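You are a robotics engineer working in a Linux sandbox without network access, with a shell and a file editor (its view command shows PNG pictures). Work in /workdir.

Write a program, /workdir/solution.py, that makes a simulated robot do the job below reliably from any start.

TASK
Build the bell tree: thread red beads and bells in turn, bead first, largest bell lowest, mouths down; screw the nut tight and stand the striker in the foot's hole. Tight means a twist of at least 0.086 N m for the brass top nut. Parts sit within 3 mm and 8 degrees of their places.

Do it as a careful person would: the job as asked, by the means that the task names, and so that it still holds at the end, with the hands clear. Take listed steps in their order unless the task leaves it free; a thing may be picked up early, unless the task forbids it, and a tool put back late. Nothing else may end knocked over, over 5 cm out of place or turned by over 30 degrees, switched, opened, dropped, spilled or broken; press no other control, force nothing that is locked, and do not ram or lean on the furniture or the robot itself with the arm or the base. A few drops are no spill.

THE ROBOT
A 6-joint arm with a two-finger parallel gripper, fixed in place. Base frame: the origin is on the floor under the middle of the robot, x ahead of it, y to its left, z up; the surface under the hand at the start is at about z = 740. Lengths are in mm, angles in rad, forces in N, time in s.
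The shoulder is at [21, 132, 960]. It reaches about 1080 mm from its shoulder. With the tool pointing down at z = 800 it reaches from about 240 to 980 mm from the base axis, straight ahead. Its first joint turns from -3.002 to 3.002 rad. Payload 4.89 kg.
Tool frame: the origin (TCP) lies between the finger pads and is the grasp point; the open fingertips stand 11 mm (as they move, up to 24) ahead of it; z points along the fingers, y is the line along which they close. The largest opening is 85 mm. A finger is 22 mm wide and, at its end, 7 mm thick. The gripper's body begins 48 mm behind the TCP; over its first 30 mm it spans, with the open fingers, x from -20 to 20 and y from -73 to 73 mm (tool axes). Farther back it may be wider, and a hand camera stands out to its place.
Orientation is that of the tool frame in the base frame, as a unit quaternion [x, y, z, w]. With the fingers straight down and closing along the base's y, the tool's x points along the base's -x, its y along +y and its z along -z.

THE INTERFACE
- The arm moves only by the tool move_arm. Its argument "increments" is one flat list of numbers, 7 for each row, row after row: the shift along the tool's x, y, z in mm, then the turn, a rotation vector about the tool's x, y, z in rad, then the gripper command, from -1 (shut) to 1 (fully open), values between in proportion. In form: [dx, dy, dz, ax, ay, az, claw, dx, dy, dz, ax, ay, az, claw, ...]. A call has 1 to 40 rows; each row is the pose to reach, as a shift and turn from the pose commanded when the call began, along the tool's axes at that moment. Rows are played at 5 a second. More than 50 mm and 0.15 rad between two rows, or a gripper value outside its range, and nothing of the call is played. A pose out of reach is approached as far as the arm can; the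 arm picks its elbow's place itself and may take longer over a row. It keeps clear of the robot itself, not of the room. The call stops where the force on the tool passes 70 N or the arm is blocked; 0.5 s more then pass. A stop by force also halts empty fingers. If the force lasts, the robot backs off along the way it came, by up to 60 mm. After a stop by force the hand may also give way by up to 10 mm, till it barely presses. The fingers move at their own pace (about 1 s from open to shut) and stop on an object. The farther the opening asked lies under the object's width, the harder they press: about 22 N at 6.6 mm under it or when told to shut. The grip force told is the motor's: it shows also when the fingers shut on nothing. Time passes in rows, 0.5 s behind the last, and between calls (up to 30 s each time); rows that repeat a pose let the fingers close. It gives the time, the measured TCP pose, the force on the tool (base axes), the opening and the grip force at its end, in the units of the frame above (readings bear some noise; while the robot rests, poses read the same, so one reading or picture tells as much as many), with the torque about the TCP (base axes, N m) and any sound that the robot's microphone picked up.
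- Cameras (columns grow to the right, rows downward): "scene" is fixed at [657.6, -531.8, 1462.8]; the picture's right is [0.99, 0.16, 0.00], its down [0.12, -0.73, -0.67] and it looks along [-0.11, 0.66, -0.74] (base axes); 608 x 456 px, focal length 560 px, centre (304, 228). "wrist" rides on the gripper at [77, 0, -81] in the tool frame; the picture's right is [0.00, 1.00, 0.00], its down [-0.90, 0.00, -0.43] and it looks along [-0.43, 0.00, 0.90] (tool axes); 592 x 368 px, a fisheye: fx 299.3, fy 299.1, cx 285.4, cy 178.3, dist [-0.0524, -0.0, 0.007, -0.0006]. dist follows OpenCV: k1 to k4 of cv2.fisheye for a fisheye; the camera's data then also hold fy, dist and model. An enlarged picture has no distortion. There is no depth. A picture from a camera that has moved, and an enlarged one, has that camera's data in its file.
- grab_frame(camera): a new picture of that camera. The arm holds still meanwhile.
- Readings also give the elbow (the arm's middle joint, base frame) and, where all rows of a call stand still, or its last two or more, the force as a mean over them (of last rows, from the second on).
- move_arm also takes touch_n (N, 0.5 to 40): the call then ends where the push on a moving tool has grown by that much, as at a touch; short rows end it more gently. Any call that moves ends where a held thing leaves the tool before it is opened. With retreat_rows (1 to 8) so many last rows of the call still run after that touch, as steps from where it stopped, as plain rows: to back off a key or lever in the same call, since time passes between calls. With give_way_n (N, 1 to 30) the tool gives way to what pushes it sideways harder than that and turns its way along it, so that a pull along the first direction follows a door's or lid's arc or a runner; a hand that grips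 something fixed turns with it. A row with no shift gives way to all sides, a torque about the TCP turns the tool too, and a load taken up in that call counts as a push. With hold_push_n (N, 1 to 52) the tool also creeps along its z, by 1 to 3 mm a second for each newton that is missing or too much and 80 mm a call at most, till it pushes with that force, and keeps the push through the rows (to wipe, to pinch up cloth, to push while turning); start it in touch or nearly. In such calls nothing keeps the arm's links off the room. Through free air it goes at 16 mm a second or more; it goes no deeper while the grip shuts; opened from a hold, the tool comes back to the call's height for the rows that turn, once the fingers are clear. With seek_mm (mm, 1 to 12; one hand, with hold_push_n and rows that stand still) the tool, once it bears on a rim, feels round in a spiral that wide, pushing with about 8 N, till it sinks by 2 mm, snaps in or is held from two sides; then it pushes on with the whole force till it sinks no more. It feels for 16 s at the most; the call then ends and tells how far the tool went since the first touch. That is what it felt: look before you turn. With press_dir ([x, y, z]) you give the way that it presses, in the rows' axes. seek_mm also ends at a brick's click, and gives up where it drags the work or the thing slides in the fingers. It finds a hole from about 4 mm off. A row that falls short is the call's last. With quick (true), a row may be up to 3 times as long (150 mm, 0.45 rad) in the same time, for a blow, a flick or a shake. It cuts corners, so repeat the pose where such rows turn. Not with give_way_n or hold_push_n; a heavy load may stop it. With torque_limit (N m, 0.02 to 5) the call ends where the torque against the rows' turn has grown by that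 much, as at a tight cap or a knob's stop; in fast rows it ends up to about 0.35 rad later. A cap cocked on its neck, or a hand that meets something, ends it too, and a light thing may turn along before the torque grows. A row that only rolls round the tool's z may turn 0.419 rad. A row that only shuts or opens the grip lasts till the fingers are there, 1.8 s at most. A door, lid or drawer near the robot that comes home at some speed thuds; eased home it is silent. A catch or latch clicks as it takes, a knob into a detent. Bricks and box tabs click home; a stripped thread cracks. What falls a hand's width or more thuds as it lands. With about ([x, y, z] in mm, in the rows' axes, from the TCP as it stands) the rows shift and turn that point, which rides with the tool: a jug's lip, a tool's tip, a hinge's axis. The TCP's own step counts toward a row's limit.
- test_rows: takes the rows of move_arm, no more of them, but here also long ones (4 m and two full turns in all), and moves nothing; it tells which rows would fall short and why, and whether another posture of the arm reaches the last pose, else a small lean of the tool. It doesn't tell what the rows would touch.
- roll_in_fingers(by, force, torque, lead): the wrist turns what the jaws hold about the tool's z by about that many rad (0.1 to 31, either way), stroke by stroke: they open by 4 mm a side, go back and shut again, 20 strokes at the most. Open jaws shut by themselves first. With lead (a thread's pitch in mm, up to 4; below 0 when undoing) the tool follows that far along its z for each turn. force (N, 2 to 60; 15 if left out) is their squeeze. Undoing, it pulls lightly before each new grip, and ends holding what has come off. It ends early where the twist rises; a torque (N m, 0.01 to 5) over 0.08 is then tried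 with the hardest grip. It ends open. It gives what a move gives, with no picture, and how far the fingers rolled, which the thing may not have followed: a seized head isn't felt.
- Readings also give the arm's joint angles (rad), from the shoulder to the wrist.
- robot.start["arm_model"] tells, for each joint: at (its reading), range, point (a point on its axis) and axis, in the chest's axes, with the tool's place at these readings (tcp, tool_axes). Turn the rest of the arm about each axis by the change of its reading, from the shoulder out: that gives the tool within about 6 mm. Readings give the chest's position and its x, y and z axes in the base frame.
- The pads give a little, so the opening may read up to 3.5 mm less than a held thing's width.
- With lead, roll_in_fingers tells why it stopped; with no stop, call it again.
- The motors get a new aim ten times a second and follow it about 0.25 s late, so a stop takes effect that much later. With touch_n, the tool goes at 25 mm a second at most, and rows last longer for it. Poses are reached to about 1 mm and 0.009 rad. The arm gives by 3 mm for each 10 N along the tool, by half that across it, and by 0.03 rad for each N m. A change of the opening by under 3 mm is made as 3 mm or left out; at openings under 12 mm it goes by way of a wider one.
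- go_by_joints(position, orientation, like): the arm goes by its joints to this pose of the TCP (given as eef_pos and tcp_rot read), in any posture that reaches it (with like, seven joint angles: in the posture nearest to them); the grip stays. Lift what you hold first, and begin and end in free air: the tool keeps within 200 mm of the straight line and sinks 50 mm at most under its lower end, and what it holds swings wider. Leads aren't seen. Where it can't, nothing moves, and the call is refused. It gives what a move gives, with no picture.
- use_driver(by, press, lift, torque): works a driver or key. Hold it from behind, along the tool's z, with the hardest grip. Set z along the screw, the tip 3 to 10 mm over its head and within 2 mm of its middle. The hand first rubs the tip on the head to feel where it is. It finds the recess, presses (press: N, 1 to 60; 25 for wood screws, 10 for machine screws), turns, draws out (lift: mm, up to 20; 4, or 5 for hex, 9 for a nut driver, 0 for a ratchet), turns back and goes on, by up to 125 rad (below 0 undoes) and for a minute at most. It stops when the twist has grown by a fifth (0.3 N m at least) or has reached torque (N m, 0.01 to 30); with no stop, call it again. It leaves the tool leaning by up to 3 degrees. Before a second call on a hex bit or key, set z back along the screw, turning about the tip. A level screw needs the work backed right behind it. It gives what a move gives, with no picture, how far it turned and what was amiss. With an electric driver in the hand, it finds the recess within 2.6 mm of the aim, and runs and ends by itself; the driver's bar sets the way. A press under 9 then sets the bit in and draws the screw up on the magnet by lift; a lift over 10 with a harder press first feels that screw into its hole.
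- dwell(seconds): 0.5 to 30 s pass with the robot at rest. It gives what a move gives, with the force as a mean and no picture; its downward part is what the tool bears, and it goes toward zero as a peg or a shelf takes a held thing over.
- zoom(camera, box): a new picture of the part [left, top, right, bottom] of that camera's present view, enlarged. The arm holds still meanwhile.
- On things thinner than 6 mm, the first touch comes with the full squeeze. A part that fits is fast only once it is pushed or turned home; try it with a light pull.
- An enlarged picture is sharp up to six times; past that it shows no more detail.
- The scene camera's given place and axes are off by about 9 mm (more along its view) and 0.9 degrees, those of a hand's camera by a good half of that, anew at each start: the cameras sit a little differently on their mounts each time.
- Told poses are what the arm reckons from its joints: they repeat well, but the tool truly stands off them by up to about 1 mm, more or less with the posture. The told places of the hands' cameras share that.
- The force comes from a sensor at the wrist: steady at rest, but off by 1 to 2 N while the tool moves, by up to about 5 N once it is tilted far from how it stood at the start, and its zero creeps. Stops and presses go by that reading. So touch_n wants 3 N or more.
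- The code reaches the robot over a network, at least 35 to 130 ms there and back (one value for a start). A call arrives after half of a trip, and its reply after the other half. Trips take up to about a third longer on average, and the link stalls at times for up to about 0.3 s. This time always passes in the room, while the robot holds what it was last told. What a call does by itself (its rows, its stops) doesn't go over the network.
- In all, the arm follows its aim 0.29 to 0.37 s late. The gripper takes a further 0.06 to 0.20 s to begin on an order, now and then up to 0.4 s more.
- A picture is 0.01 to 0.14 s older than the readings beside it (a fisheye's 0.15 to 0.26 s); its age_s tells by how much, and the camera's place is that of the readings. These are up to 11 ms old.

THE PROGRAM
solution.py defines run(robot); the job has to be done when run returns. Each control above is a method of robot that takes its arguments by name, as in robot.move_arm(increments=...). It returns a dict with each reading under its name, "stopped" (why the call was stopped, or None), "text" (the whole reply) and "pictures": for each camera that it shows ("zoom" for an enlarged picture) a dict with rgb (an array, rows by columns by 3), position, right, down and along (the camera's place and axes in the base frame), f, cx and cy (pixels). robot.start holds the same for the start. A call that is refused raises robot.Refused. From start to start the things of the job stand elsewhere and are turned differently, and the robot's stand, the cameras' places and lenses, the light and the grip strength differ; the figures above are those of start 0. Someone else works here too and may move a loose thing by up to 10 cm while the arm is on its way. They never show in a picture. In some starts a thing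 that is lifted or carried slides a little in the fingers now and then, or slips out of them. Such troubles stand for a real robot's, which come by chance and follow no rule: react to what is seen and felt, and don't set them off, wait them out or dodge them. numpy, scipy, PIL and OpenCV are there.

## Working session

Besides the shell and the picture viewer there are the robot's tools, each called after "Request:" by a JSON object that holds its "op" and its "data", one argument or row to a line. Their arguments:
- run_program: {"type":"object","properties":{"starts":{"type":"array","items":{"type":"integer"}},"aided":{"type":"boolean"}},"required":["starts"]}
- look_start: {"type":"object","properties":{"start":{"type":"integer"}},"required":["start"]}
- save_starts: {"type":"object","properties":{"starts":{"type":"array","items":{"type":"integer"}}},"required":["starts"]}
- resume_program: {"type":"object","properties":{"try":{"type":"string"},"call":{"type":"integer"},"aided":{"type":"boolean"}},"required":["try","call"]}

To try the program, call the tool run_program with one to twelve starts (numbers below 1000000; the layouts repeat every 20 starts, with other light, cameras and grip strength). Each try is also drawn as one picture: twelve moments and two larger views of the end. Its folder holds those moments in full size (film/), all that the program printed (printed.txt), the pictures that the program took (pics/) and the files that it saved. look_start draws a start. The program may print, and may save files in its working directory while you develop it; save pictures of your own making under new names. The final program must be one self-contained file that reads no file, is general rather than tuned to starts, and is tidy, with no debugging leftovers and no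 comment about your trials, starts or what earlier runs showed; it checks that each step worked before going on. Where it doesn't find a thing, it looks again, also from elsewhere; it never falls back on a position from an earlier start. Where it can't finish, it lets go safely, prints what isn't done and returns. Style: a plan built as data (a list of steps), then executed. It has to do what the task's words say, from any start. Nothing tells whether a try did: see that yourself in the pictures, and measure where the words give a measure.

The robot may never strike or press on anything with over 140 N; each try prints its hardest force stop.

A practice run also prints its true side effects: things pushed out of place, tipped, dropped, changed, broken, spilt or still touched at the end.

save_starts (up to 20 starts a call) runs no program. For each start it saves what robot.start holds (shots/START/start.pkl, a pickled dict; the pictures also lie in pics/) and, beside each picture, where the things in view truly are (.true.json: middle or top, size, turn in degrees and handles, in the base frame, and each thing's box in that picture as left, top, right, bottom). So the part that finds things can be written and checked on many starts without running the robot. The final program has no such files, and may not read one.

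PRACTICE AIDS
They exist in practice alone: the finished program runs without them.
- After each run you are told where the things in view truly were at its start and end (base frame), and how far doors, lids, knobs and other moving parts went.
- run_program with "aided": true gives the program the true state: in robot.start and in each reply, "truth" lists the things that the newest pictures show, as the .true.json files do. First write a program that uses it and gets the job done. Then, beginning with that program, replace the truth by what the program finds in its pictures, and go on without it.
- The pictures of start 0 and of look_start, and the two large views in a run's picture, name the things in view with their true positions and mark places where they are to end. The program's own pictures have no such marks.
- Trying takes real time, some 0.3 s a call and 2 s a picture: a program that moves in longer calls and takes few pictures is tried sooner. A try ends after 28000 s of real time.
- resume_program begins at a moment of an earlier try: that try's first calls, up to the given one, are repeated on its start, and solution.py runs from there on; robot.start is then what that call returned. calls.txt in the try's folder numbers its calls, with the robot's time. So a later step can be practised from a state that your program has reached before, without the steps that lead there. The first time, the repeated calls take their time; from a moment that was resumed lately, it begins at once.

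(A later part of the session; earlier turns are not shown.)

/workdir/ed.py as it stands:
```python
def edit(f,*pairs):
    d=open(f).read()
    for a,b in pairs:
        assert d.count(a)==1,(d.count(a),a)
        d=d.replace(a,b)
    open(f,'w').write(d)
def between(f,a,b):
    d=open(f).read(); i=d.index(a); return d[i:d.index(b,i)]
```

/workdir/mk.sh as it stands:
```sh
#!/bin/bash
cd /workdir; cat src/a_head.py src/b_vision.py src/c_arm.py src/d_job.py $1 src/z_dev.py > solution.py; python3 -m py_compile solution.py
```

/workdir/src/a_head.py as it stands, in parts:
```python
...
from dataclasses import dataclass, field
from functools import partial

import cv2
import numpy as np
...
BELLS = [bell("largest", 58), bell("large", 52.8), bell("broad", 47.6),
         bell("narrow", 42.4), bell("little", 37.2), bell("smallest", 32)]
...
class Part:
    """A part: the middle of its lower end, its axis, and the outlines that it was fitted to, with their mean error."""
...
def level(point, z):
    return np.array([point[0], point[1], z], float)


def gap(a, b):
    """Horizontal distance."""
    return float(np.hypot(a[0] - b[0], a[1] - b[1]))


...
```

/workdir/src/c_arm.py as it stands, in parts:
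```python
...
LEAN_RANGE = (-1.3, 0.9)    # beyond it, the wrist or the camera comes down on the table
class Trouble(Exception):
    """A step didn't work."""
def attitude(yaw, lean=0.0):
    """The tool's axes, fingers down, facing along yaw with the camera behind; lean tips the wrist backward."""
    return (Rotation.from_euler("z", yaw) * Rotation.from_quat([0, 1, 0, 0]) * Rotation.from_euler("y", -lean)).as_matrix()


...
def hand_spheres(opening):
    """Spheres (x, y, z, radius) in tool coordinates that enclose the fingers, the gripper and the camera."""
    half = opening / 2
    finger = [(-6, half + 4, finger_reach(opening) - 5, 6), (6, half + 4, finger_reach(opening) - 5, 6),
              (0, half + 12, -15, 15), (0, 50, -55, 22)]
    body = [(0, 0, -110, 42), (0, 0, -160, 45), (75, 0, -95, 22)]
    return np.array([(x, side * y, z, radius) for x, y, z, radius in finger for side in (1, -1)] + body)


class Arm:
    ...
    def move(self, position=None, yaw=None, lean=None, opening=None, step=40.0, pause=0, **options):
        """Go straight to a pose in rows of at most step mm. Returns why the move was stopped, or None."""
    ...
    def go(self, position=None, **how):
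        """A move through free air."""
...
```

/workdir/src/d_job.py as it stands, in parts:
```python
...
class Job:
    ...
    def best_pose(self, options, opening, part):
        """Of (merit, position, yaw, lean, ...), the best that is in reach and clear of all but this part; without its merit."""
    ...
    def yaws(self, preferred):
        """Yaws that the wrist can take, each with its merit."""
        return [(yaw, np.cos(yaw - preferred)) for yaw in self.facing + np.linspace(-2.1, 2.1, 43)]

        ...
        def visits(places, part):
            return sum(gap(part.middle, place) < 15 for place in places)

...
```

```bash
cd /workdir && sed -n 1,340p src/d_job.py
```

```text
# ---------------------------------------------------------------- the job

STATION = 30.0      # this far beyond the rod, the camera sees both the stand and a held part
INSPECTION = -60.0  # from here it sees the stack aslant
TRAVEL_LEAN = 0.36  # the most that the hand leans on its way
SUPPORTS = (BOARD_HEIGHT, 0.0, FOOT_HEIGHT)  # what a part may rest on, as heights over the table


def working_leans(kind):
    """The least, the best and the greatest lean of the tool at which a part is put in its place."""
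    if kind is STRIKER:
        return 0.25, 0.3, 1.1  # the lean keeps the gripper clear of the tree
    return (-0.04, 0.0, 0.04) if kind is NUT else (-0.35, 0.0, 0.35)


def grasp_place(part, yaw, lean):
    """Where the TCP goes so that the fingertips just clear the part's lower end and what it rests on."""
    axes = attitude(yaw, lean)
    askew = abs(upright_lean(part.axis @ axes))
    if part.kind is STRIKER:
        tips = part.base + 78 * part.axis
    elif askew < 1.3:
        tips = part.base + (2.2 + FINGER_WIDTH / 2 * np.sin(askew)) * part.axis
    else:  # upside down, a part is taken across its rim
        tips = part.base + 8 * axes[:, 2]
    tips[2] = max(tips[2], part.bottom + 2.2 + FINGER_WIDTH / 2 * abs(np.sin(lean)))
    return tips - finger_reach(part.kind.grip_width) * axes[:, 2]


class Job:
    def __init__(self, robot):
        self.robot, self.arm = robot, Arm(robot)
        self.foot = None     # where the rod stands on the foot
        self.table_z = TABLE_Z
        self.facing = 0.0    # the direction from the robot to the stand
        self.marks = None    # the foot's speckles, and where the rod stood among them
        self.parts = []      # the loose parts as last seen
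        self.stack = []      # what is on the rod, from the bottom up
        self.taken = None    # the part that was taken last, as it lay
        self.origin = None   # the pose at which it was taken
        self.vacant = []     # level spots from which bells have been taken
        self.hole = None     # from the rod to the striker's hole
        self.attempt = 0     # how often the present step has been tried before
        self.nut_rise = np.inf  # how far over its seat the nut was last seen
        self.nut_tight = False

    # -- getting about

    @property
    def tip(self):
        return self.foot + ROD_LENGTH * UP

    @property
    def clear_z(self):
        """The height at which the hand, and what it holds, pass over the rod."""
        hang = np.linalg.norm(self.arm.held.base) if self.arm.held else 0
        return self.table_z + FOOT_HEIGHT + ROD_LENGTH + 21 + max(hang, 27)

    @property
    def lean_z(self):
        """The height at which the hand may swing into and out of a strong lean."""
        return self.table_z + FOOT_HEIGHT + ROD_LENGTH + 10

    def travel(self, goal, yaw=None, lean=0.0, opening=None):
        """Go up, across and down to a pose: over the loose parts, and over the rod where the way leads past it."""
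        arm, high = self.arm, self.clear_z
        if abs(arm.lean) > TRAVEL_LEAN:
            arm.go(level(arm.goal, max(arm.goal[2], self.lean_z)))
            arm.go(lean=0.0)
        if abs(lean) > TRAVEL_LEAN:
            self.travel(level(goal, max(goal[2], self.lean_z)), yaw, opening=opening)
            arm.go(lean=lean)
            arm.go(goal)
            return
        start, end = (level(point, max(point[2], high - 108)) for point in (arm.goal, goal))
        near = [point for point in np.linspace(start, end, 41)
                if point[2] < high - 1 and (self.foot is None or gap(point, self.foot) < 135)]
        way = [start, end]
        if near:
            way[1:1] = [level(point, high) for point, stop in ((near[0], start), (near[-1], end)) if stop[2] < high - 1]
        while len(way) > 2 and gap(way[1], start) < 1:
            way.pop(0)
        if way[0][2] > arm.goal[2] + 1:
            arm.go(way[0])
        for point in way[1:]:
            arm.go(point, yaw=self.facing if yaw is None else yaw, lean=lean, opening=opening)
        if goal[2] < end[2] - 0.5:
            arm.go(goal)

    def best_pose(self, options, opening, part):
        """Of (merit, position, yaw, lean, ...), the best that is in reach and clear of all but this part; without its merit."""
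        others = [other for other in self.parts + self.stack if gap(other.middle, part.middle) > 12]
        columns = np.array([(*other.middle[:2], other.surface()[:, 2].max(), other.kind.radius) for other in others]
                           + [(*self.foot, FOOT_RADIUS), (*self.tip, ROD_RADIUS)])

        def room(position, yaw, lean):
            axes = attitude(yaw, lean)
            centres, radii = self.arm.spheres(position, axes, opening)
            apart = centres[:, None] - columns[:, :3]
            beside = np.hypot(apart[..., 0], apart[..., 1]) - columns[:, 3]
            distances = np.hypot(np.maximum(beside, 0), np.maximum(apart[..., 2], 0)).min(1) - radii
            over_boards = (centres[:, 2] - radii)[radii > 20] - self.table_z - BOARD_HEIGHT
            strain = max(self.arm.strain(position + height * UP, axes) for height in (0, self.lean_z - position[2]))
            least = min(*distances, *over_boards, 6) - 2 * strain
            return min(least, 5 * least)

        best = max(options, key=lambda option: option[0] + room(*option[1:4]), default=None)
        DBG('  pose', best and (best[2] - self.facing, best[3], room(*best[1:4])))
        if best is None or room(*best[1:4]) < -35:
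            raise Trouble(f"there is no room for the hand at the {part.kind.name}")
        return best[1:]

    def yaws(self, preferred):
        """Yaws that the wrist can take, each with its merit."""
        return [(yaw, np.cos(yaw - preferred)) for yaw in self.facing + np.linspace(-2.1, 2.1, 43)]

    def scene(self):
        picture = self.robot.grab_frame(camera="scene")["pictures"]["scene"]
        return View(picture, white_balance(picture["rgb"]))

    # -- the stand

    def find_stand(self):
        arm, z = self.arm, self.table_z + FOOT_HEIGHT
        self.foot = None
        hint = find_rod(self.scene(), z, [300, 0], 950)
        spots = [] if hint is None else [hint]
        spots += [radius * heading(a) for a in (0, 0.45, -0.45, 0.9, -0.9, 1.35, -1.35) for radius in (550, 780)]
        for spot in spots:
            self.facing = bearing(spot)
            self.travel(arm.within_reach(level(spot - 30 * heading(self.facing), self.clear_z + 60)), opening=FULL_OPENING)
            self.foot = find_rod(arm.look(circle(level(spot, z), 200)), z, spot, 220)
            if self.foot is not None:
                self.facing = bearing(self.foot)
                return
        raise Trouble("the stand isn't seen")

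    def look_at_stand(self, reach=FOOT_RADIUS + 4):
        return self.arm.look([*circle(self.foot, reach), *circle(self.tip, 15)])

    def measure_stand(self):
        """Find the stand, and use it to calibrate the hand camera."""
        self.find_stand()
        arm, ahead, left = self.arm, heading(self.facing), heading(self.facing + np.pi / 2)
        poses = [(0, 0, 50, 0), (0, 0, 50, 1.6), (0, 0, 50, 0.8), (0, 0, 50, -0.8), (0, 0, 50, -1.6),
                 (20, 0, 120, 0), (-30, 50, 50, 0), (-30, -50, 50, 0), (-85, 0, -50, 0)]
        pictures = []
        for forward, sideways, height, turn in poses:
            self.travel(arm.within_reach(self.tip + forward * ahead + sideways * left + height * UP), self.facing + turn)
            pictures.append(self.look_at_stand().picture)
        result = calibrate(pictures, arm.gains, self.foot)
        if result is None or result[2] > 0.7:
            raise Trouble("the pictures of the stand disagree")
        arm.mount_error, self.foot[2] = result[:2]
        self.sight_rod()
        # One finger's end touches the rod's tip: that ties the camera's heights to the fingertips.
        arm.go(self.tip + 3.5 * left + (finger_reach(0) + 22) * UP, opening=0, pause=4)
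        if not arm.lower(self.tip[2] + finger_reach(0) - 20, step=1.0, force=3.0):
            raise Trouble("the rod's tip wasn't felt")
        rise = arm.position[2] - finger_reach(0) - self.tip[2]
        arm.mount_error = arm.mount_error + np.r_[View(pictures[0]).axes.T @ (rise * UP), 0, 0, 0]
        self.foot[2] += rise
        self.table_z = self.foot[2] - FOOT_HEIGHT
        self.sight_rod()
        DBG('calib', arm.mount_error.round(4).tolist(), result[2], 'rise', rise, 'foot', self.foot)

    def sight_rod(self):
        """Measure the rod's tip, and note the foot's speckles, by which the stand is followed from now on."""
        self.travel(level(self.foot, self.clear_z), opening=60)
        view = self.look_at_stand()
        foot = find_rod(view, self.foot[2], self.foot, 40)
        outline = None if foot is None else end_outline(view, "brass", foot + ROD_LENGTH * UP, UP)
        tip = outline and fit(Part(ROD_TIP, foot + ROD_LENGTH * UP), [outline], LEVEL)
        if not tip or tip.misfit > 0.4:
            raise Trouble("the rod's tip isn't seen")
        DBG('tip', tip.base, tip.misfit)
        self.foot = level(tip.base, self.foot[2])
        self.marks = speckles(view, self.foot, FOOT_RADIUS - 5), self.foot

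    def track_stand(self, reach=FOOT_RADIUS - 5):
        """Measure the stand's place anew. Returns the picture and how far the stand has moved, inf if it isn't seen."""
        view = self.look_at_stand(reach + 9)
        match = match_speckles(self.marks[0], speckles(view, self.foot, reach))
        if match is None:
            DBG('stand not matched')
            return view, np.inf
        motion = cv2.estimateAffinePartial2D(match[0][:, :2].copy(), match[1][:, :2].copy())[0]
        shift = level(motion @ [*self.marks[1][:2], 1] - self.foot[:2], 0)
        DBG('track', shift, len(match[0]))
        self.foot = self.foot + shift
        for part in self.stack:
            part.base = part.base + shift
        return view, np.linalg.norm(shift)

    def face_stand(self, forward, lean=0.0, opening=None):
        """Go to a place over the stand, and follow the stand if it has been moved. Returns the picture from there."""
        detours = [(60, 0), (160, 0), (-40, 0), (60, 120), (60, -120), (60, 0)]
        for _ in range(4):
            self.travel(level(self.foot + forward * heading(self.facing), self.clear_z), lean=lean, opening=opening)
            view, shift = self.track_stand()
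            if shift < 3:
                return view
            while shift == np.inf and detours:
                ahead, left = detours.pop(0)
                spot = self.foot + ahead * heading(self.facing) + left * heading(self.facing + np.pi / 2)
                self.travel(self.arm.within_reach(level(spot, self.clear_z + 50)))
                shift = self.track_stand(200)[1]
        raise Trouble("the stand isn't seen at rest")

    # -- loose parts

    def note(self, part):
        self.forget(part)
        self.parts.append(part)

    def forget(self, part):
        self.parts = [other for other in self.parts if gap(other.middle, part.middle) > 15]

    def recognise(self, view):
        """The loose parts in a picture: lying as noted before, or else taken to stand upright on a board or the foot."""
        board_z, parts = self.table_z + BOARD_HEIGHT, []
        tree = np.linspace(self.foot, self.seat(BEAD).base, 30)
        for colour in COLOURS:
            for outline in outlines(view, colour, view.scale(view.point(view.size / 2, board_z))):
                if np.linalg.norm(view.pixel(tree) - outline.middle, axis=1).min() < 22 * view.scale(self.foot):
                    continue
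                on_foot = gap(view.point(outline.middle, self.foot[2] + 10), self.foot) < FOOT_RADIUS
                z, kinds = (self.foot[2], [*KINDS, HOLE_RING]) if on_foot else (board_z, KINDS)
                guesses = [standing(kind, view.point(outline.middle, z + (kind.height - kind.sunk) / 2), z)
                           for kind in kinds if kind.colour == colour]
                guess = min(guesses, key=lambda guess: np.abs(outline.errors(guess)).mean())
                noted = [part for part in self.parts if part.kind.colour == colour and gap(part.middle, guess.middle) < 25]
                part = min((fit(part, [outline], LEVEL) for part in [guess, *noted]), key=lambda part: part.misfit)
                if part.misfit < 0.3 * part.kind.height:
                    parts.append(part if part.misfit < 2 else Part(guess.kind, guess.base, UP, part.seen, part.misfit))
        return parts

    def take_in(self, spot, reach):
        """Look at what lies within reach of a spot, and note it."""
        spot = level(spot, self.table_z + BOARD_HEIGHT)
        view = self.arm.look([*circle(spot, reach + 25), *circle(spot + 60 * UP, 25)])
        seen = [part for part in self.recognise(view) if gap(part.middle, spot) < reach]
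        self.parts = [part for part in self.parts if gap(part.middle, spot) >= reach]
        for part in seen:
            self.note(part)
        DBG('survey', spot, [(p.kind.name, p.base.round().tolist(), round(p.misfit, 2)) for p in seen])
        return seen

    def survey(self, spot):
        self.travel(self.arm.within_reach(level(spot, self.clear_z + 40)), opening=FULL_OPENING)
        self.take_in(spot, 135)

    def hints(self, view, colour, reach):
        """Spots within reach of the stand where a picture shows a colour, the richest first."""
        _, _, stats, middles = cv2.connectedComponentsWithStats(view.mask(colour))
        places = view.point(middles, self.table_z + BOARD_HEIGHT + 10)
        hints = [place for place, area in zip(places, stats[:, cv2.CC_STAT_AREA])
                 if 90 < gap(place, self.foot) < reach and 60 < area / view.scale(place) ** 2 < 4000]
        while hints:
            group = max(([b for b in hints if gap(a, b) < 115] for a in hints), key=len)
            yield (np.min(group, 0) + np.max(group, 0)) / 2
            hints = [hint for hint in hints if not any(hint is member for member in group)]

    def search_spots(self, colour):
        """Where to look for a part: by the scene camera's hints, all round the stand, then by hints from high above."""
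        yield from self.hints(self.scene(), colour, 450)
        yield from circle(self.foot, 150, 6)
        for spot in circle(level(self.foot, self.table_z), 330, 6):
            self.travel(self.arm.within_reach(spot + 480 * UP - 120 * heading(self.facing)), opening=FULL_OPENING)
            yield from self.hints(self.arm.look(circle(spot, 400)), colour, 750)

    def examine(self, rough, kind):
        """Look at a doubtful part from four sides; if it is of this kind, note how it lies."""
        arm, middle, seen = self.arm, level(rough.middle, self.table_z + BOARD_HEIGHT + 5), []
        for forward, sideways in ((50, 0), (0, 130), (-70, 0), (0, -130)):
            spot = middle + forward * heading(self.facing) + sideways * heading(self.facing + np.pi / 2)
            self.travel(arm.within_reach(level(spot, self.clear_z)), opening=FULL_OPENING)
            view = arm.look(circle(middle, kind.radius + kind.height))
            found = [(gap(view.point(outline.middle, middle[2]), middle), outline)
                     for outline in outlines(view, kind.colour, view.scale(middle))]
            seen += [outline for off, outline in sorted(found, key=lambda pair: pair[0])[:1] if off < 30]
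        part = fit_any_pose(kind, middle, seen) if len(seen) >= 3 else None
        DBG('examined', kind.name, len(seen), part and (part.middle, part.axis, part.bottom, part.misfit))
        if part is None or part.misfit > 1.5 * kind.tolerance:
            return
        part = part.reversed if kind is BEAD and part.axis[2] < 0 else part
        part = Part(kind, part.base, part.axis) if part.tumbled else Part(kind, part.middle - kind.height / 2 * UP)
        sag = min((self.table_z + height - part.bottom for height in SUPPORTS), key=abs)
        part.base[2] += sag if abs(sag) < 4 else 0
        self.forget(rough)
        self.note(part)

    def grasp_options(self, part):
        """Poses for taking a part; those from which it needs least turning have most merit."""
        least, best, greatest = working_leans(part.kind)
        yaws = self.yaws(self.facing + (0, 0, 1.6, 0.8, -0.8, -1.4, 1.3, 0.4)[self.attempt % 8])
        if part.tumbled and part.axis[2] > -0.98:
            centre = bearing(part.middle) - 0.25  # the middle of the last joint's range
            turns = (bearing(part.axis) - centre + np.array([0, np.pi])) % (2 * np.pi) - np.pi
            yaws = [(centre + turn, 0) for turn in turns if abs(turn) < 2.8]
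        for yaw, merit in yaws:
            for lean in np.linspace(*LEAN_RANGE, 23) if part.tumbled else np.linspace(-0.3, 0.3, 5):
                needed = upright_lean(part.axis @ attitude(yaw, lean))
                if part.kind is not STRIKER or least < needed < greatest:
                    beyond = 3 * abs(needed - np.clip(needed, *LEAN_RANGE)) + abs(lean - np.clip(lean, -0.9, 0.6))
                    yield merit - 8 * abs(needed - best) - 10 * beyond, grasp_place(part, yaw, lean), yaw, lean, part

    def approach(self, part, kind, tolerance):
        """Come down on a noted part, looking three times. Returns it if it is of this kind and rests there."""
        arm, seen = self.arm, []
        opening = kind.grip_width + (20 if self.attempt < 2 else 10)
        for height in (115, 50, 24):
            if len(seen) < 2:
                ends = [part, part.reversed] if kind is BEAD and part.tumbled else [part]  # a bead's ends are alike
                _, yaw, lean, part = self.best_pose([pose for end in ends for pose in self.grasp_options(end)], opening, part)
            place = grasp_place(part, yaw, lean) + height * UP
            if seen and np.allclose((yaw, lean), (arm.yaw, arm.lean), atol=0.25):
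                arm.go(place, yaw=yaw, lean=lean, opening=opening)
            else:
                self.travel(place, yaw, lean, opening + 6)
            if seen:
                view = arm.look(part.surface(14))
                found = [outline for outline in outlines(view, kind.colour, view.scale(part.middle))
                         if np.abs(outline.errors(part)).mean() < (4 if len(seen) == 1 or part.tumbled else 1.5)]
            else:
                found = [other.seen[0] for other in self.take_in(part.middle, 80)
                         if other.kind.colour == kind.colour and gap(other.middle, part.middle) < 15]
            if not found:
                DBG('not there', kind.name, height)
                self.survey(part.middle)
                return None
            seen.append(found[0])
            part = self.identify(part, seen)
            self.note(part)
            DBG('  look', part.kind.name, part.base, part.misfit)
            if len(seen) > 1 and (part.kind is not kind or part.misfit > tolerance):
                DBG('not it', part.kind.name, part.base, part.misfit)
                return None
```

```bash
cd /workdir && sed -n 341,700p src/d_job.py
```

```text
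        return part

    def identify(self, rough, seen):
        """The part that fits these outlines best; an upright one may be of another size and stand higher or lower."""
        if rough.kind is STRIKER or rough.tumbled or len(seen) == 1:
            return fit(rough, seen[-2:], LEVEL)
        heights = SUPPORTS if gap(rough.base, self.foot) < FOOT_RADIUS else SUPPORTS[:2]
        fits = [fit(standing(kind, rough.base, self.table_z + height), seen, LEVEL)
                for kind in KINDS if kind.colour == rough.kind.colour for height in heights]
        return min(fits, key=lambda part: part.misfit)

    def locate(self, kind):
        """Find a part of this kind and end with the open fingers just over it."""
        spots, surveyed, approached, examined = self.search_spots(kind.colour), [], [], []

        def visits(places, part):
            return sum(gap(part.middle, place) < 15 for place in places)

        def tolerance(part):
            return 2 * kind.tolerance if visits(examined, part) else kind.tolerance if self.attempt < 3 else 0

        while len(approached) < 12:
            alike = [part for part in self.parts if part.kind.colour == kind.colour and abs(part.kind.radius - kind.radius) < 9]
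            alike.sort(key=lambda part: (part.kind is not kind, gap(part.base, self.foot)))
            likely = [part for part in alike if part.kind is kind and part.misfit < tolerance(part) and visits(approached, part) < 3]
            doubtful = [part for part in alike if part.misfit >= tolerance(part) and not visits(examined, part)]
            # A bead that has fallen on the foot goes first, before the tree grows over it.
            if likely and not (kind is BEAD and doubtful and gap(doubtful[0].base, self.foot) < FOOT_RADIUS):
                approached.append(likely[0].middle)
                found = self.approach(likely[0], kind, tolerance(likely[0]))
                if found:
                    return found
            elif doubtful:
                examined.append(doubtful[0].middle)
                self.examine(doubtful[0], kind)
            elif (spot := next(spots, None)) is None:
                break
            elif gap(spot, self.arm.within_reach(spot)) < 100 and all(gap(spot, other) > 60 for other in surveyed):
                surveyed.append(spot)
                self.survey(spot)
        raise Trouble(f"no {kind.name} is found")

    # -- handling

    def grasp(self, part):
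        """Take the part that the fingers are over."""
        arm, kind = self.arm, part.kind
        place = grasp_place(part, arm.yaw, arm.lean)
        if arm.move(place, step=5, touch_n=5) and arm.position[2] > place[2] + 4:
            raise Trouble("the fingers met something")
        opening = arm.opening
        arm.grip(0)
        DBG('  width', arm.width)
        if not arm.holds(kind, slack=2.6):
            arm.grip(opening)
            raise Trouble(f"the fingers didn't close on the {kind.name}")
        held = arm.to_tool(part)
        arm.held = Part(kind, held.base * [1, 0, 1], unit(held.axis * [1, 0, 1]))
        self.taken, self.origin = part, (place, arm.yaw, arm.lean)
        if kind in BELLS and not part.tumbled and gap(part.base, self.foot) > 125:
            self.vacant.append(part.base)
        arm.go(arm.goal + 20 * UP, step=10)

    def set_upright(self):
        """Set the held part down on a vacant spot, or where it lay: upright, or on its rim so that it tips upright."""
        arm, kind = self.arm, self.taken.kind
        self.forget(self.taken)
        lean = np.clip(arm.held_lean, *LEAN_RANGE)
        spots = [spot for spot in self.vacant
                 if all(gap(spot, part.middle) > part.kind.radius + kind.radius + 20 for part in self.parts)]
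        options = []
        for spot in spots or [level(self.taken.middle, self.taken.bottom)]:
            for yaw, merit in self.yaws(arm.yaw):
                hanging = Part(kind, attitude(yaw, lean) @ arm.held.base, attitude(yaw, lean) @ arm.held.axis)
                options.append((merit, spot - level(hanging.base, hanging.bottom), yaw, lean, spot))
        place, yaw, lean, spot = self.best_pose(options, kind.grip_width + 16, self.taken)
        DBG('set down', place, spot, lean)
        self.travel(place + 35 * UP, yaw, lean)
        arm.lower(place[2] - 8, step=2.5, force=4)
        arm.release()
        self.note(standing(kind, spot, spot[2]))

    def pick(self, kind):
        """Take a part so that it can be put in its place."""
        least, _, greatest = working_leans(kind)
        for _ in range(4):
            self.grasp(self.locate(kind))
            if least < self.arm.held_lean < greatest:
                return
            DBG('setting upright', self.arm.held_lean)
            self.set_upright()
        raise Trouble(f"the {kind.name} doesn't stay upright")

    def see_held(self):
        """Measure where the part sits in the fingers; it may have slid."""
        arm = self.arm
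        guess = arm.from_tool(arm.held)
        if guess.kind is STRIKER:
            outline = end_outline(arm.look(circle(guess.base, 25)), "wood", guess.base, -guess.axis)
            part = outline and Part(STRIKER, fit(Part(STRIKER_TIP, guess.base, -guess.axis), [outline], LEVEL).base)
        else:
            outline = held_outline(arm.look(guess.surface(12)), guess)
            part = outline and fit(guess, [outline])
            DBG('  held', arm.held.base, 'free', part and (arm.to_tool(part).base, part.misfit), 'flat', outline and arm.to_tool(fit(guess, [outline], LEVEL)).base)
            if part and abs(part.base[2] - guess.base[2]) < 1 + 18 / guess.kind.radius:
                part = fit(guess, [outline], LEVEL)
        if not part:
            raise Trouble(f"the {guess.kind.name} isn't seen in the fingers")
        DBG('  held', arm.to_tool(part).base)
        arm.held = arm.to_tool(part)

    def held_offset(self):
        """From the TCP to the held part's lower end."""
        return attitude(self.arm.yaw, self.arm.lean) @ self.arm.held.base

    def depth_in(self, mouth):
        """How far the held part's lower end is below a point."""
        return mouth[2] - self.arm.position[2] - self.held_offset()[2]

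    def feed(self, mouth, least, most, step=2.5, force=7):
        """Lower the held part onto the rod or into a hole, by least to most mm; feel round where it bears too early."""
        for attempt in range(3):
            if attempt == 2:
                self.arm.move(pause=2, hold_push_n=5, seek_mm=4)
            self.arm.lower(mouth[2] - self.held_offset()[2] - most, step, force)
            DBG('  ok fed' if self.depth_in(mouth) >= least else '  TOUCH at', self.depth_in(mouth))
            if self.depth_in(mouth) >= least:
                return
        raise Trouble(f"the {self.arm.held.kind.name} doesn't go into its place")

    def recover(self, on_the_spot):
        """After a trouble: put back what is still held, or set it down on the spot; open the fingers and rise."""
        arm, held = self.arm, self.arm.held
        arm.held = None
        arm.settle()
        arm.adopt_measured()
        if held and arm.holds(held.kind):
            arm.held = held
            place, yaw, lean = self.origin
            if not on_the_spot:
                self.travel(place + 30 * UP, yaw, lean)
            arm.lower(self.table_z, step=3.0, force=5)
            self.note(arm.from_tool(held) if on_the_spot else self.taken)
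        lost = held and not arm.held
        if held or arm.reading["finger_force"] > 5:
            arm.release()
        arm.go(level(arm.goal, max(arm.goal[2], self.clear_z - 108)))
        if lost:
            self.survey(arm.goal)

    # -- the steps

    def seat(self, kind):
        """Where the next part comes to rest on the rod."""
        pairs = len(self.stack) // 2
        return Part(kind, self.foot + (pairs * STACK_PITCH + (STACK_PITCH - kind.height if kind in BELLS else 0)) * UP)

    def bring_to_rod(self):
        self.face_stand(STATION, lean=self.arm.held_lean)
        self.see_held()
        self.arm.go(self.tip - self.held_offset() + 6 * UP, step=15)

    def thread(self, kind):
        """Carry a part down the rod as far as the gripper's body allows, and let it slide on."""
        arm = self.arm
        self.pick(kind)
        self.bring_to_rod()
        depth = min(PALM - 4 - self.held_offset()[2], self.tip[2] - self.seat(kind).base[2] - 2)
        self.feed(self.tip, depth - 4, depth)
        if self.track_stand()[1] > 4:
            raise Trouble("the stand was moved")
        arm.release()

    def height_error(self, part):
        """How far above this place the top of the stack is seen to sit; inf if no such part is seen there."""
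        offset = part.base - self.foot
        view = self.face_stand(INSPECTION, opening=FULL_OPENING)
        part = Part(part.kind, self.foot + offset)
        outline = top_outline(view, part)
        seen = outline and fit(part, [outline], UP)
        DBG('  ok seated' if seen and abs(seen.base[2] - part.base[2]) < 3.5 else 'seated?', part.kind.name, seen and (seen.base[2] - part.base[2], seen.misfit))
        return seen.base[2] - part.base[2] if seen and seen.misfit < 1.5 else np.inf

    def is_threaded(self, kind):
        if abs(self.height_error(self.seat(kind))) > 7:
            return False
        self.stack.append(self.seat(kind))
        self.forget(self.taken)
        return True

    def reach_round_nut(self, rise):
        """Bring the open fingers round the nut on the rod."""
        place = self.tip + (rise - THREAD_LENGTH + 1 + finger_reach(NUT.grip_width)) * UP
        self.arm.move(place, lean=0, step=3, touch_n=5)

    def screw_nut(self):
        arm = self.arm
        if -3 < self.nut_rise < THREAD_LENGTH + 2:
            # The nut is on the rod but not home: a turn back lets it find the thread anew.
            self.face_stand(0, opening=NUT.grip_width + 12)
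            self.reach_round_nut(self.nut_rise)
            arm.roll(-6.3, force=40)
            if arm.holds(NUT):
                arm.lower(arm.goal[2] - 2 * THREAD_LENGTH, step=1.0, force=4)
        else:
            self.pick(NUT)
            self.bring_to_rod()
            self.feed(self.tip, 2.2, THREAD_LENGTH - 2, step=1.0, force=4)
            arm.held = None
        stops = 0
        for by in (6.3, 31, 31, 31, 31, 31, 31):
            stopped = arm.roll(1.5 if stops else by, force=15, torque=NUT_TORQUE)
            DBG('  roll', arm.position[2] - self.tip[2], arm.reading['text'].split('\n')[-3:])
            stops = stops + 1 if stopped and "twist" in stopped else 0
            if stops == 2:
                break
            if not stopped:
                self.reach_round_nut(0)
        self.nut_tight = stops == 2

    def is_nut_tight(self):
        """Whether the nut is down on its seat, and has withstood the torque twice running."""
        seat = Part(NUT, self.tip - THREAD_LENGTH * UP)
        self.nut_rise = self.height_error(seat)
        if abs(self.nut_rise) > 2.5 or not self.nut_tight:
            return False
        self.stack.append(seat)
        self.forget(self.taken)
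        return True

    def find_hole(self, view):
        for outline in outlines(view, "brass", view.scale(self.foot)):
            ring = fit(Part(HOLE_RING, view.point(outline.middle, self.foot[2])), [outline], LEVEL)
            if ring.misfit < 1 and abs(gap(ring.base, self.foot) - HOLE_OFFSET) < 3:
                DBG('hole', ring.base, ring.misfit, gap(ring.base, self.foot))
                return ring.base
        return None

    def stand_striker(self):
        arm = self.arm
        for forward in (STATION, 110, INSPECTION):
            hole = self.find_hole(self.face_stand(forward, opening=FULL_OPENING))
            if hole is not None:
                break
        else:
            raise Trouble("the foot's hole isn't seen")
        self.hole = hole - self.foot
        self.pick(STRIKER)
        lean = arm.held_lean
        seated = Part(STRIKER, hole - HOLE_DEPTH * UP)
        options = [(merit, seated.base - attitude(yaw, lean) @ arm.held.base, yaw, lean)
                   for yaw, merit in self.yaws(bearing(-self.hole))]
        place, yaw, lean = self.best_pose(options, STRIKER.grip_width + 18, seated)
        beside = place + 80 * unit(self.hole) + (HOLE_DEPTH + 30) * UP
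        self.travel(beside, yaw, lean)
        for attempt in range(3):
            self.see_held()
            if self.track_stand()[1] > 3:
                raise Trouble("the stand was moved")
            hole = self.foot + self.hole
            arm.go(hole - self.held_offset() + 20 * UP)
            if not arm.lower(hole[2] - self.held_offset()[2] - 6, step=2.5, force=5) or self.depth_in(hole) > 1 or attempt == 2:
                break
            # It bears on the foot, which shows how far it has slid in the fingers.
            DBG('striker bears', self.depth_in(hole))
            arm.held = arm.to_tool(Part(STRIKER, level(arm.from_tool(arm.held).base, hole[2])))
            arm.go(level(arm.goal, beside[2]))
            arm.go(beside)
        self.feed(hole, HOLE_DEPTH - 4, HOLE_DEPTH + 12, step=2.0, force=6)
        arm.release()
        arm.go(arm.goal - 50 * arm.axes[:, 2], step=15)

    def is_striker_standing(self):
        if self.hole is None:
            return False
        self.face_stand(INSPECTION, opening=FULL_OPENING)
        head = Part(STRIKER_HEAD, self.foot + self.hole + (STRIKER.height - HOLE_DEPTH) * UP)
        outline = top_outline(self.arm.look(head.surface(20)), head)
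        seen = outline and fit(head, [outline], LEVEL)
        DBG('striker', seen and (seen.base - head.base, seen.misfit))
        return bool(seen) and gap(seen.base, head.base) < 8


@dataclass
class Step:
    name: str
    action: object
    check: object = None


def make_plan(job):
    plan = [Step("find and measure the stand", job.measure_stand)]
    for kind in [kind for bell in BELLS for kind in (BEAD, bell)]:
        plan.append(Step(f"thread the {kind.name}", partial(job.thread, kind), partial(job.is_threaded, kind)))
    plan.append(Step("screw the nut tight", job.screw_nut, job.is_nut_tight))
    plan.append(Step("stand the striker in the foot's hole", job.stand_striker, job.is_striker_standing))
    return plan


def carry_out(job, step, attempts=8):
    """Do a step until its check passes. Returns whether it did."""
    for attempt in range(attempts):
        job.attempt = attempt
        try:
            if attempt and step.check and step.check():
                return True
            step.action()
            if step.check is None or step.check():
                return True
            DBG('CHECK FAILED')
        except (Trouble, job.robot.Refused) as trouble:
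            print(f"While trying to {step.name}: {trouble}.")
            DBG('TROUBLE', trouble)
            job.robot.grab_frame(camera="scene"); job.robot.grab_frame(camera="wrist")  # DBG(
            if 'is found' in str(trouble): return False  # DBG(
            for on_the_spot in (False, False, True):
                with suppress(Trouble, job.robot.Refused):
                    job.recover(on_the_spot)
                    break
    return False


def run(robot):
    job = Job(robot)
    plan = make_plan(job)
    for index, step in enumerate(plan):
        DBG('=====', step.name)
        if not carry_out(job, step):
            print("Not done: " + "; ".join(rest.name for rest in plan[index:]) + ".")
            return
    print("The bell tree is built.")
```

```bash
cd /workdir && cat src/z_dev.py src/y_scen.py an.py an2.py ld.py ed.py; ls runs | tail -30
```

```text
# ---- development wrapper (not part of the final program)
import pickle as _pickle
np.set_printoptions(precision=2, suppress=True, linewidth=250)
_log = open('dbg.txt', 'w')
_calls = []
def DBG(*a):
    print(*[round(float(x), 2) if isinstance(x, (float, np.floating)) else x for x in a], file=_log, flush=True)
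class _Spy:
    def __init__(s, robot):
        s._r = robot; s.start = robot.start; s.Refused = robot.Refused; s.n = 0; s.last = robot.start; s.known = []
        _calls.append(('start', {}, s._slim(robot.start)))
    def _slim(s, r):
        r = dict(r)
        r['pictures'] = {k: dict(p, rgb=cv2.imencode('.jpg', p['rgb'][..., ::-1], [cv2.IMWRITE_JPEG_QUALITY, 97, cv2.IMWRITE_JPEG_SAMPLING_FACTOR, cv2.IMWRITE_JPEG_SAMPLING_FACTOR_444])[1]) for k, p in r.get('pictures', {}).items()}
        return r
    def __getattr__(s, name):
        def call(**kw):
            r = getattr(s._r, name)(**kw); s.n += 1
            _calls.append((name, kw, s._slim(r)))
            if 'eef_pos' in r:
                extra = [x for x in r['text'].split('\n') if x.startswith(('heard', 'stopped', 'the tool went', 'fingers rolled', 'strokes'))]
                DBG(f'      #{s.n}', name[:5], r['t'], r['eef_pos'], 'F', r['contact_force'], 'Mz', r['moment'][2], 'w', r['width'], r['finger_force'], {k: v for k, v in kw.items() if k != 'increments'} or '', '!!' if extra else '', *extra)
            else:
                DBG(f'      #{s.n}', name)
            if 'eef_pos' in r: s.last = r
            for t in r.get('truth', []):
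                c = np.array(t['centre']); pos = np.array(s.last['eef_pos']); ax = Rotation.from_quat(s.last['tcp_rot']).as_matrix()
                if s.last['finger_force'] > 10 and s.last['width'] > 5 and np.linalg.norm(c - pos) < (70 if 'striker' in t['name'] else 32) and 'stand' not in t['name'] and 'board' not in t['name']:
                    DBG('    TRUE held', t['name'], (c - pos) @ ax + [0, 0, 48 if 'striker' in t['name'] else 9 if 'nut' in t['name'] else 10], 'tilt', t['tilt'])
                elif not any(n == t['name'] and np.linalg.norm(c - p) < 2.5 for n, p in s.known):
                    if any(n == t['name'] for n, p in s.known) and s.n > 30: DBG('    TRUE new', t['name'], c, 'tilt', t['tilt'])
                    s.known.append((t['name'], c))
            return r
        return call
_run = run
def run(robot):
    try:
        _run(_Spy(robot))
    finally:
        _pickle.dump(_calls, open('calls.pkl', 'wb'))


# ---- development scenarios
_BOARDS = {432.5: (708, 255, -90), 609.5: (731, 201, -95), 446.8: (591, 304, -94), 521.8: (598, 156, -93), 446.0: (708, 205, -90), 435.2: (608, 255, -90)}
_SCEN = {
    432.5: [(5, 'flip'), (0, 'flip'), (3, 'flip'), (4, 'flip')],
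    609.5: [(4, 'flip'), (2, 'flip'), (5, 'flip'), (6, 'drop')],
    446.8: [(1, 'flip'), (5, 'flip'), (3, 'drop'), (4, 'drop')],
    521.8: [(0, 'foot'), (7, 'foot'), (7, 'drop'), (6, 'foot')],
    446.0: [(1, 'flip'), (7, 'drop'), (8, 'drop'), (2, 'edge')],
    435.2: [(0, 'drop'), (5, 'drop'), (2, 'drop'), (4, 'flip')],
}
def _inject(job, how, rng):
    arm = job.arm; kind = arm.held.kind
    DBG('INJECT', how, kind.name)
    ahead, left = heading(job.facing), heading(job.facing + np.pi / 2)
    hang = arm.held.base[2]
    if how == 'edge':
        x, y, a = _BOARDS[job.robot.start['eef_pos'][0]]
        out = heading(np.radians(a - 90)); side = heading(np.radians(a))
        p = np.array([x, y, 0]) + out * (135 + rng.uniform(4, 12)) + side * rng.uniform(-20, 20)
        job.travel(level(p, 758 + hang + 6), job.facing)
    elif how == 'table':
        job.travel(level(job.foot - 200 * ahead, 740 + hang + 6), job.facing)
    elif how == 'foot':
        job.travel(level(job.foot + 58 * heading(job.facing + rng.uniform(0.5, 2.5)), 766 + hang + 130), job.facing + 1.57)
    elif how in ('lay', 'flip', 'small', 'layfoot'):
        p = level(job.foot - 200 * ahead + rng.uniform(-60, 60) * left, 740)
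        if how == 'layfoot': p = level(job.foot - 52 * ahead, 766)
        if how in ('flip', 'small') and rng.random() < 0.7: p = job.vacant[-1]
        lean = -1.3 if how.startswith('lay') else -1.45
        options = []
        for yaw, merit in job.yaws(job.facing):
            place = p + 30 * UP
            c, r = arm.spheres(place, attitude(yaw, lean), 0)
            fall = max(765 - (c[:, 2] - r)[r > 20].min(), 0)
            options.append((-fall + rng.uniform(0, 3), place + fall * UP, yaw, lean))
        place, yaw, lean = job.best_pose(options, 60, job.taken)
        DBG('stage', place)
        job.travel(place + 60 * UP, yaw, lean); arm.go(place)
    else:
        s = rng.uniform(0.2, 0.75)
        job.travel(level(arm.goal + s * (job.foot - arm.goal), job.clear_z - 30), job.facing)
    held = arm.held
    arm.held = None; arm.grip(arm.width + 16)
    if how in ('lay', 'flip', 'small', 'layfoot'):
        arm.go(arm.goal + 60 * UP); arm.go(lean=0.0)
    arm.held = held
    job.parts = [p for p in job.parts if p.kind is not BEAD]
    raise Trouble('injected slip')
_pick = Job.pick
def _pick2(self, kind):
    global working_leans
    wl = working_leans
    if self.todo in ('flip', 'small'): working_leans = lambda kind: (-0.35, 0.3, 0.35)
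    try: _pick(self, kind)
    finally: working_leans = wl
    if self.todo and self.todo != 'half':
        how, self.todo = self.todo, None
        _inject(self, how, self.rng)
Job.pick = _pick2
def _take(self, kind):
    self.pick(kind); self.bring_to_rod(); self.recover(False)
def run(robot):
    job = Job(robot); job.rng = np.random.default_rng(int(robot.start['eef_pos'][0]) + _SEED)
    plan = make_plan(job); scen = _SCEN[robot.start['eef_pos'][0]]
    kinds = BELLS + [NUT, BEAD, STRIKER]
    steps = [(s, None) for s in plan[:3 if robot.start['eef_pos'][0] == 521.8 else 1]]
    for k, how in scen:
        if k == 0 and len(steps) > 2: k = 1
        steps.append((plan[-1] if k == 8 else Step('take ' + kinds[k].name, partial(_take, job, kinds[k])), how))
    for step, how in steps:
        DBG('=====', step.name); job.todo = how
        if not carry_out(job, step, 5):
            print('FAILED', step.name, how); DBG('FAILED')
_SEED = 1
import sys,re,numpy as np
for run in sys.argv[1:]:
    print('#####',run)
    step='';shown=True;ref={};last=''
    def out(l):
        global shown
        if not shown: print(step); shown=True
        print(l[:230])
    for l in open(f'runs/{run}/dbg.txt').read().split('\n'):
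        if l.startswith('====='): step=l;shown=False;ref={};continue
        m=re.match(r'\s+#(\d+)',l)
        if m: last=m.group(1)
        m=re.match(r'    TRUE held (.*) \[(.*)\] tilt (\d+)',l)
        if m:
            name=m.group(1)
            if not any(w in step for w in name.split() if w not in('chime','brass','red')) : continue
            v=np.array([float(x) for x in m.group(2).split()]+[int(m.group(3))/2])
            if name not in ref: ref[name]=v
            elif np.abs(v-ref[name]).max()>1.9: out(f'   #{last} SLID {name} {ref[name][:3]} -> {v[:3]} tilt {m.group(3)}'); ref[name]=v
        elif l.startswith('    TRUE new'):
            v=[float(x) for x in re.search(r'\[(.*)\]',l).group(1).split()]
            if v[2]<772 or 'stand' in l or int(l.split()[-1])>3: out(f'   #{last} '+l.strip())
        elif l.startswith('      #'):
            if '!!' in l and 'thud' not in l and 'calibrate' not in step and 'roll_' not in l: out(re.sub(r'; the commanded.*','',l.strip()).replace('the force on the tool changed by as much as was asked','touch'))
        elif l.startswith(('  look','  free','  width','tip','survey','  held','track','  roll','hole','  ok')):
            if l.startswith('track') and np.abs([float(x) for x in re.search(r'\[(.*?)\]',l).group(1).split()]).max()>1: out(l)
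        elif l.strip(): out(l)
import sys,re
for run in sys.argv[1:]:
    print('#####',run); on=False; last=''; prev=None
    for l in open(f'runs/{run}/dbg.txt').read().split('\n'):
        m=re.match(r'\s+#(\d+)',l)
        if m: last=m.group(1)
        if l.startswith('====='): on=False; step=l
        if l.startswith('INJECT') or (l.startswith('TROUBLE') and not on): on=True; print(step)
        if not on: continue
        if l.startswith('      #'):
            if '!!' not in l or 'roll_' in l: continue
            l=re.sub(r'; the commanded.*','',l.strip()).replace('the force on the tool changed by as much as was asked','touch')
            l=re.sub(r' Mz.*!!',' ',l)
        elif l.startswith('    TRUE held'):
            continue
        elif l.startswith(('track','  look','  held','  width','seated?','survey','  ok fed','hole')): continue
        elif l.startswith('  pose'):
            l='  pose '+str([round(float(x),2) for x in re.findall(r'-?\d+\.?\d*(?:e-?\d+)?',l.replace('float64',''))])
            if l==prev: continue
            prev=l
        print(last,l.replace('array','').replace('np.float64','')[:150])
import pickle, cv2, numpy as np
np.set_printoptions(precision=2, suppress=True, linewidth=220)
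def load(run):
    calls = pickle.load(open(f'runs/{run}/calls.pkl','rb'))
    for n,kw,r in calls:
        for k,p in r.get('pictures',{}).items():
            p['rgb'] = np.ascontiguousarray(cv2.imdecode(p['rgb'],1)[...,::-1])
    return calls
def src(g):
    for f in ('a_head','b_vision','c_arm'):
        exec(open(f'/workdir/src/{f}.py').read(), g)
def tile(ims, cols, size, out):
    ims=[cv2.resize(i,(size,int(size*i.shape[0]/i.shape[1])),interpolation=cv2.INTER_AREA) for i in ims]
    h=max(i.shape[0] for i in ims)
    ims=[np.vstack([i,np.zeros((h-i.shape[0],size,3),np.uint8)]) for i in ims]
    while len(ims)%cols: ims.append(np.zeros_like(ims[0]))
    cv2.imwrite(out, np.vstack([np.hstack(ims[i:i+cols]) for i in range(0,len(ims),cols)])[...,::-1])
def edit(f,*pairs):
    d=open(f).read()
    for a,b in pairs:
        assert d.count(a)==1,(d.count(a),a)
        d=d.replace(a,b)
    open(f,'w').write(d)
def between(f,a,b):
    d=open(f).read(); i=d.index(a); return d[i:d.index(b,i)]
012_start9
013_start18
014_start18
015_start16
016_start18
017_start0
017_start18
017_start19
017_start3
017_start4
017_start7
018_start0
018_start18
018_start19
018_start3
018_start4
018_start7
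019_start0
019_start18
019_start19
019_start3
019_start4
019_start7
020_start0
021_start0
021_start18
021_start19
021_start3
021_start4
021_start7
```

```bash
cd /workdir && cp -r src src_v4 && cat > e8.py <<'EOF'
from ed import *
J='src/d_job.py'; A='src/c_arm.py'
edit(A, ("""    body = [(0, 0, -110, 42), (0, 0, -160, 45), (75, 0, -95, 22)]""",
         """    body = [(0, 0, -90, 42), (0, 0, -125, 42), (0, 0, -160, 43), (0, 0, -190, 45), (75, 0, -95, 22)]"""))
edit(J, (between(J, "        lean = np.clip(arm.held_lean, *LEAN_RANGE)\n        spots", "        place, yaw, lean, spot = self.best_pose("),
"""        slant = 1.0 if kind in BELLS else 0.3  # from this tilt it still tips upright
        leans = [lean for lean in np.linspace(*LEAN_RANGE, 12) if abs(lean - arm.held_lean) < slant]
        spots = [spot for spot in self.vacant
                 if all(gap(spot, part.middle) > part.kind.radius + kind.radius + 20 for part in self.parts)]
        options = []
        for spot, (yaw, merit), lean in product(spots or [level(self.taken.middle, self.taken.bottom)], self.yaws(arm.yaw),
                                                [np.clip(arm.held_lean, *LEAN_RANGE), *leans]):
            hanging = Part(kind, attitude(yaw, lean) @ arm.held.base, attitude(yaw, lean) @ arm.held.axis)
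            options.append((merit - 12 * abs(lean - arm.held_lean), spot - level(hanging.base, hanging.bottom), yaw, lean, spot))
"""),
("""            arm.go(lean=lean)
            arm.go(goal)
            return""", """            arm.go(lean=lean)
            if arm.move(goal, step=5, touch_n=10):
                raise Trouble("the hand met something")
            return"""),
("""        for height in (115, 50, 24):
""", """        for height in (115, 50) if part.tumbled else (115, 50, 24):
"""),
("""            return 2 * kind.tolerance if visits(examined, part) else kind.tolerance if self.attempt < 3 else 0""",
"""            if visits(examined, part):
                return (3 if part.tumbled else 2) * kind.tolerance
            return kind.tolerance if self.attempt < 3 else 0"""),
)
edit('src/a_head.py', ("from functools import partial\n", "from functools import partial\nfrom itertools import product\n"))
EOF
python3 e8.py && ./mk.sh && grep -n "looking three" solution.py; nproc; free -g
```

```text
938:        """Come down on a noted part, looking three times. Returns it if it is of this kind and rests there."""
2
               total        used        free      shared  buff/cache   available
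Mem:               3           0           3           0           0           3
Swap:              0           0           0
```

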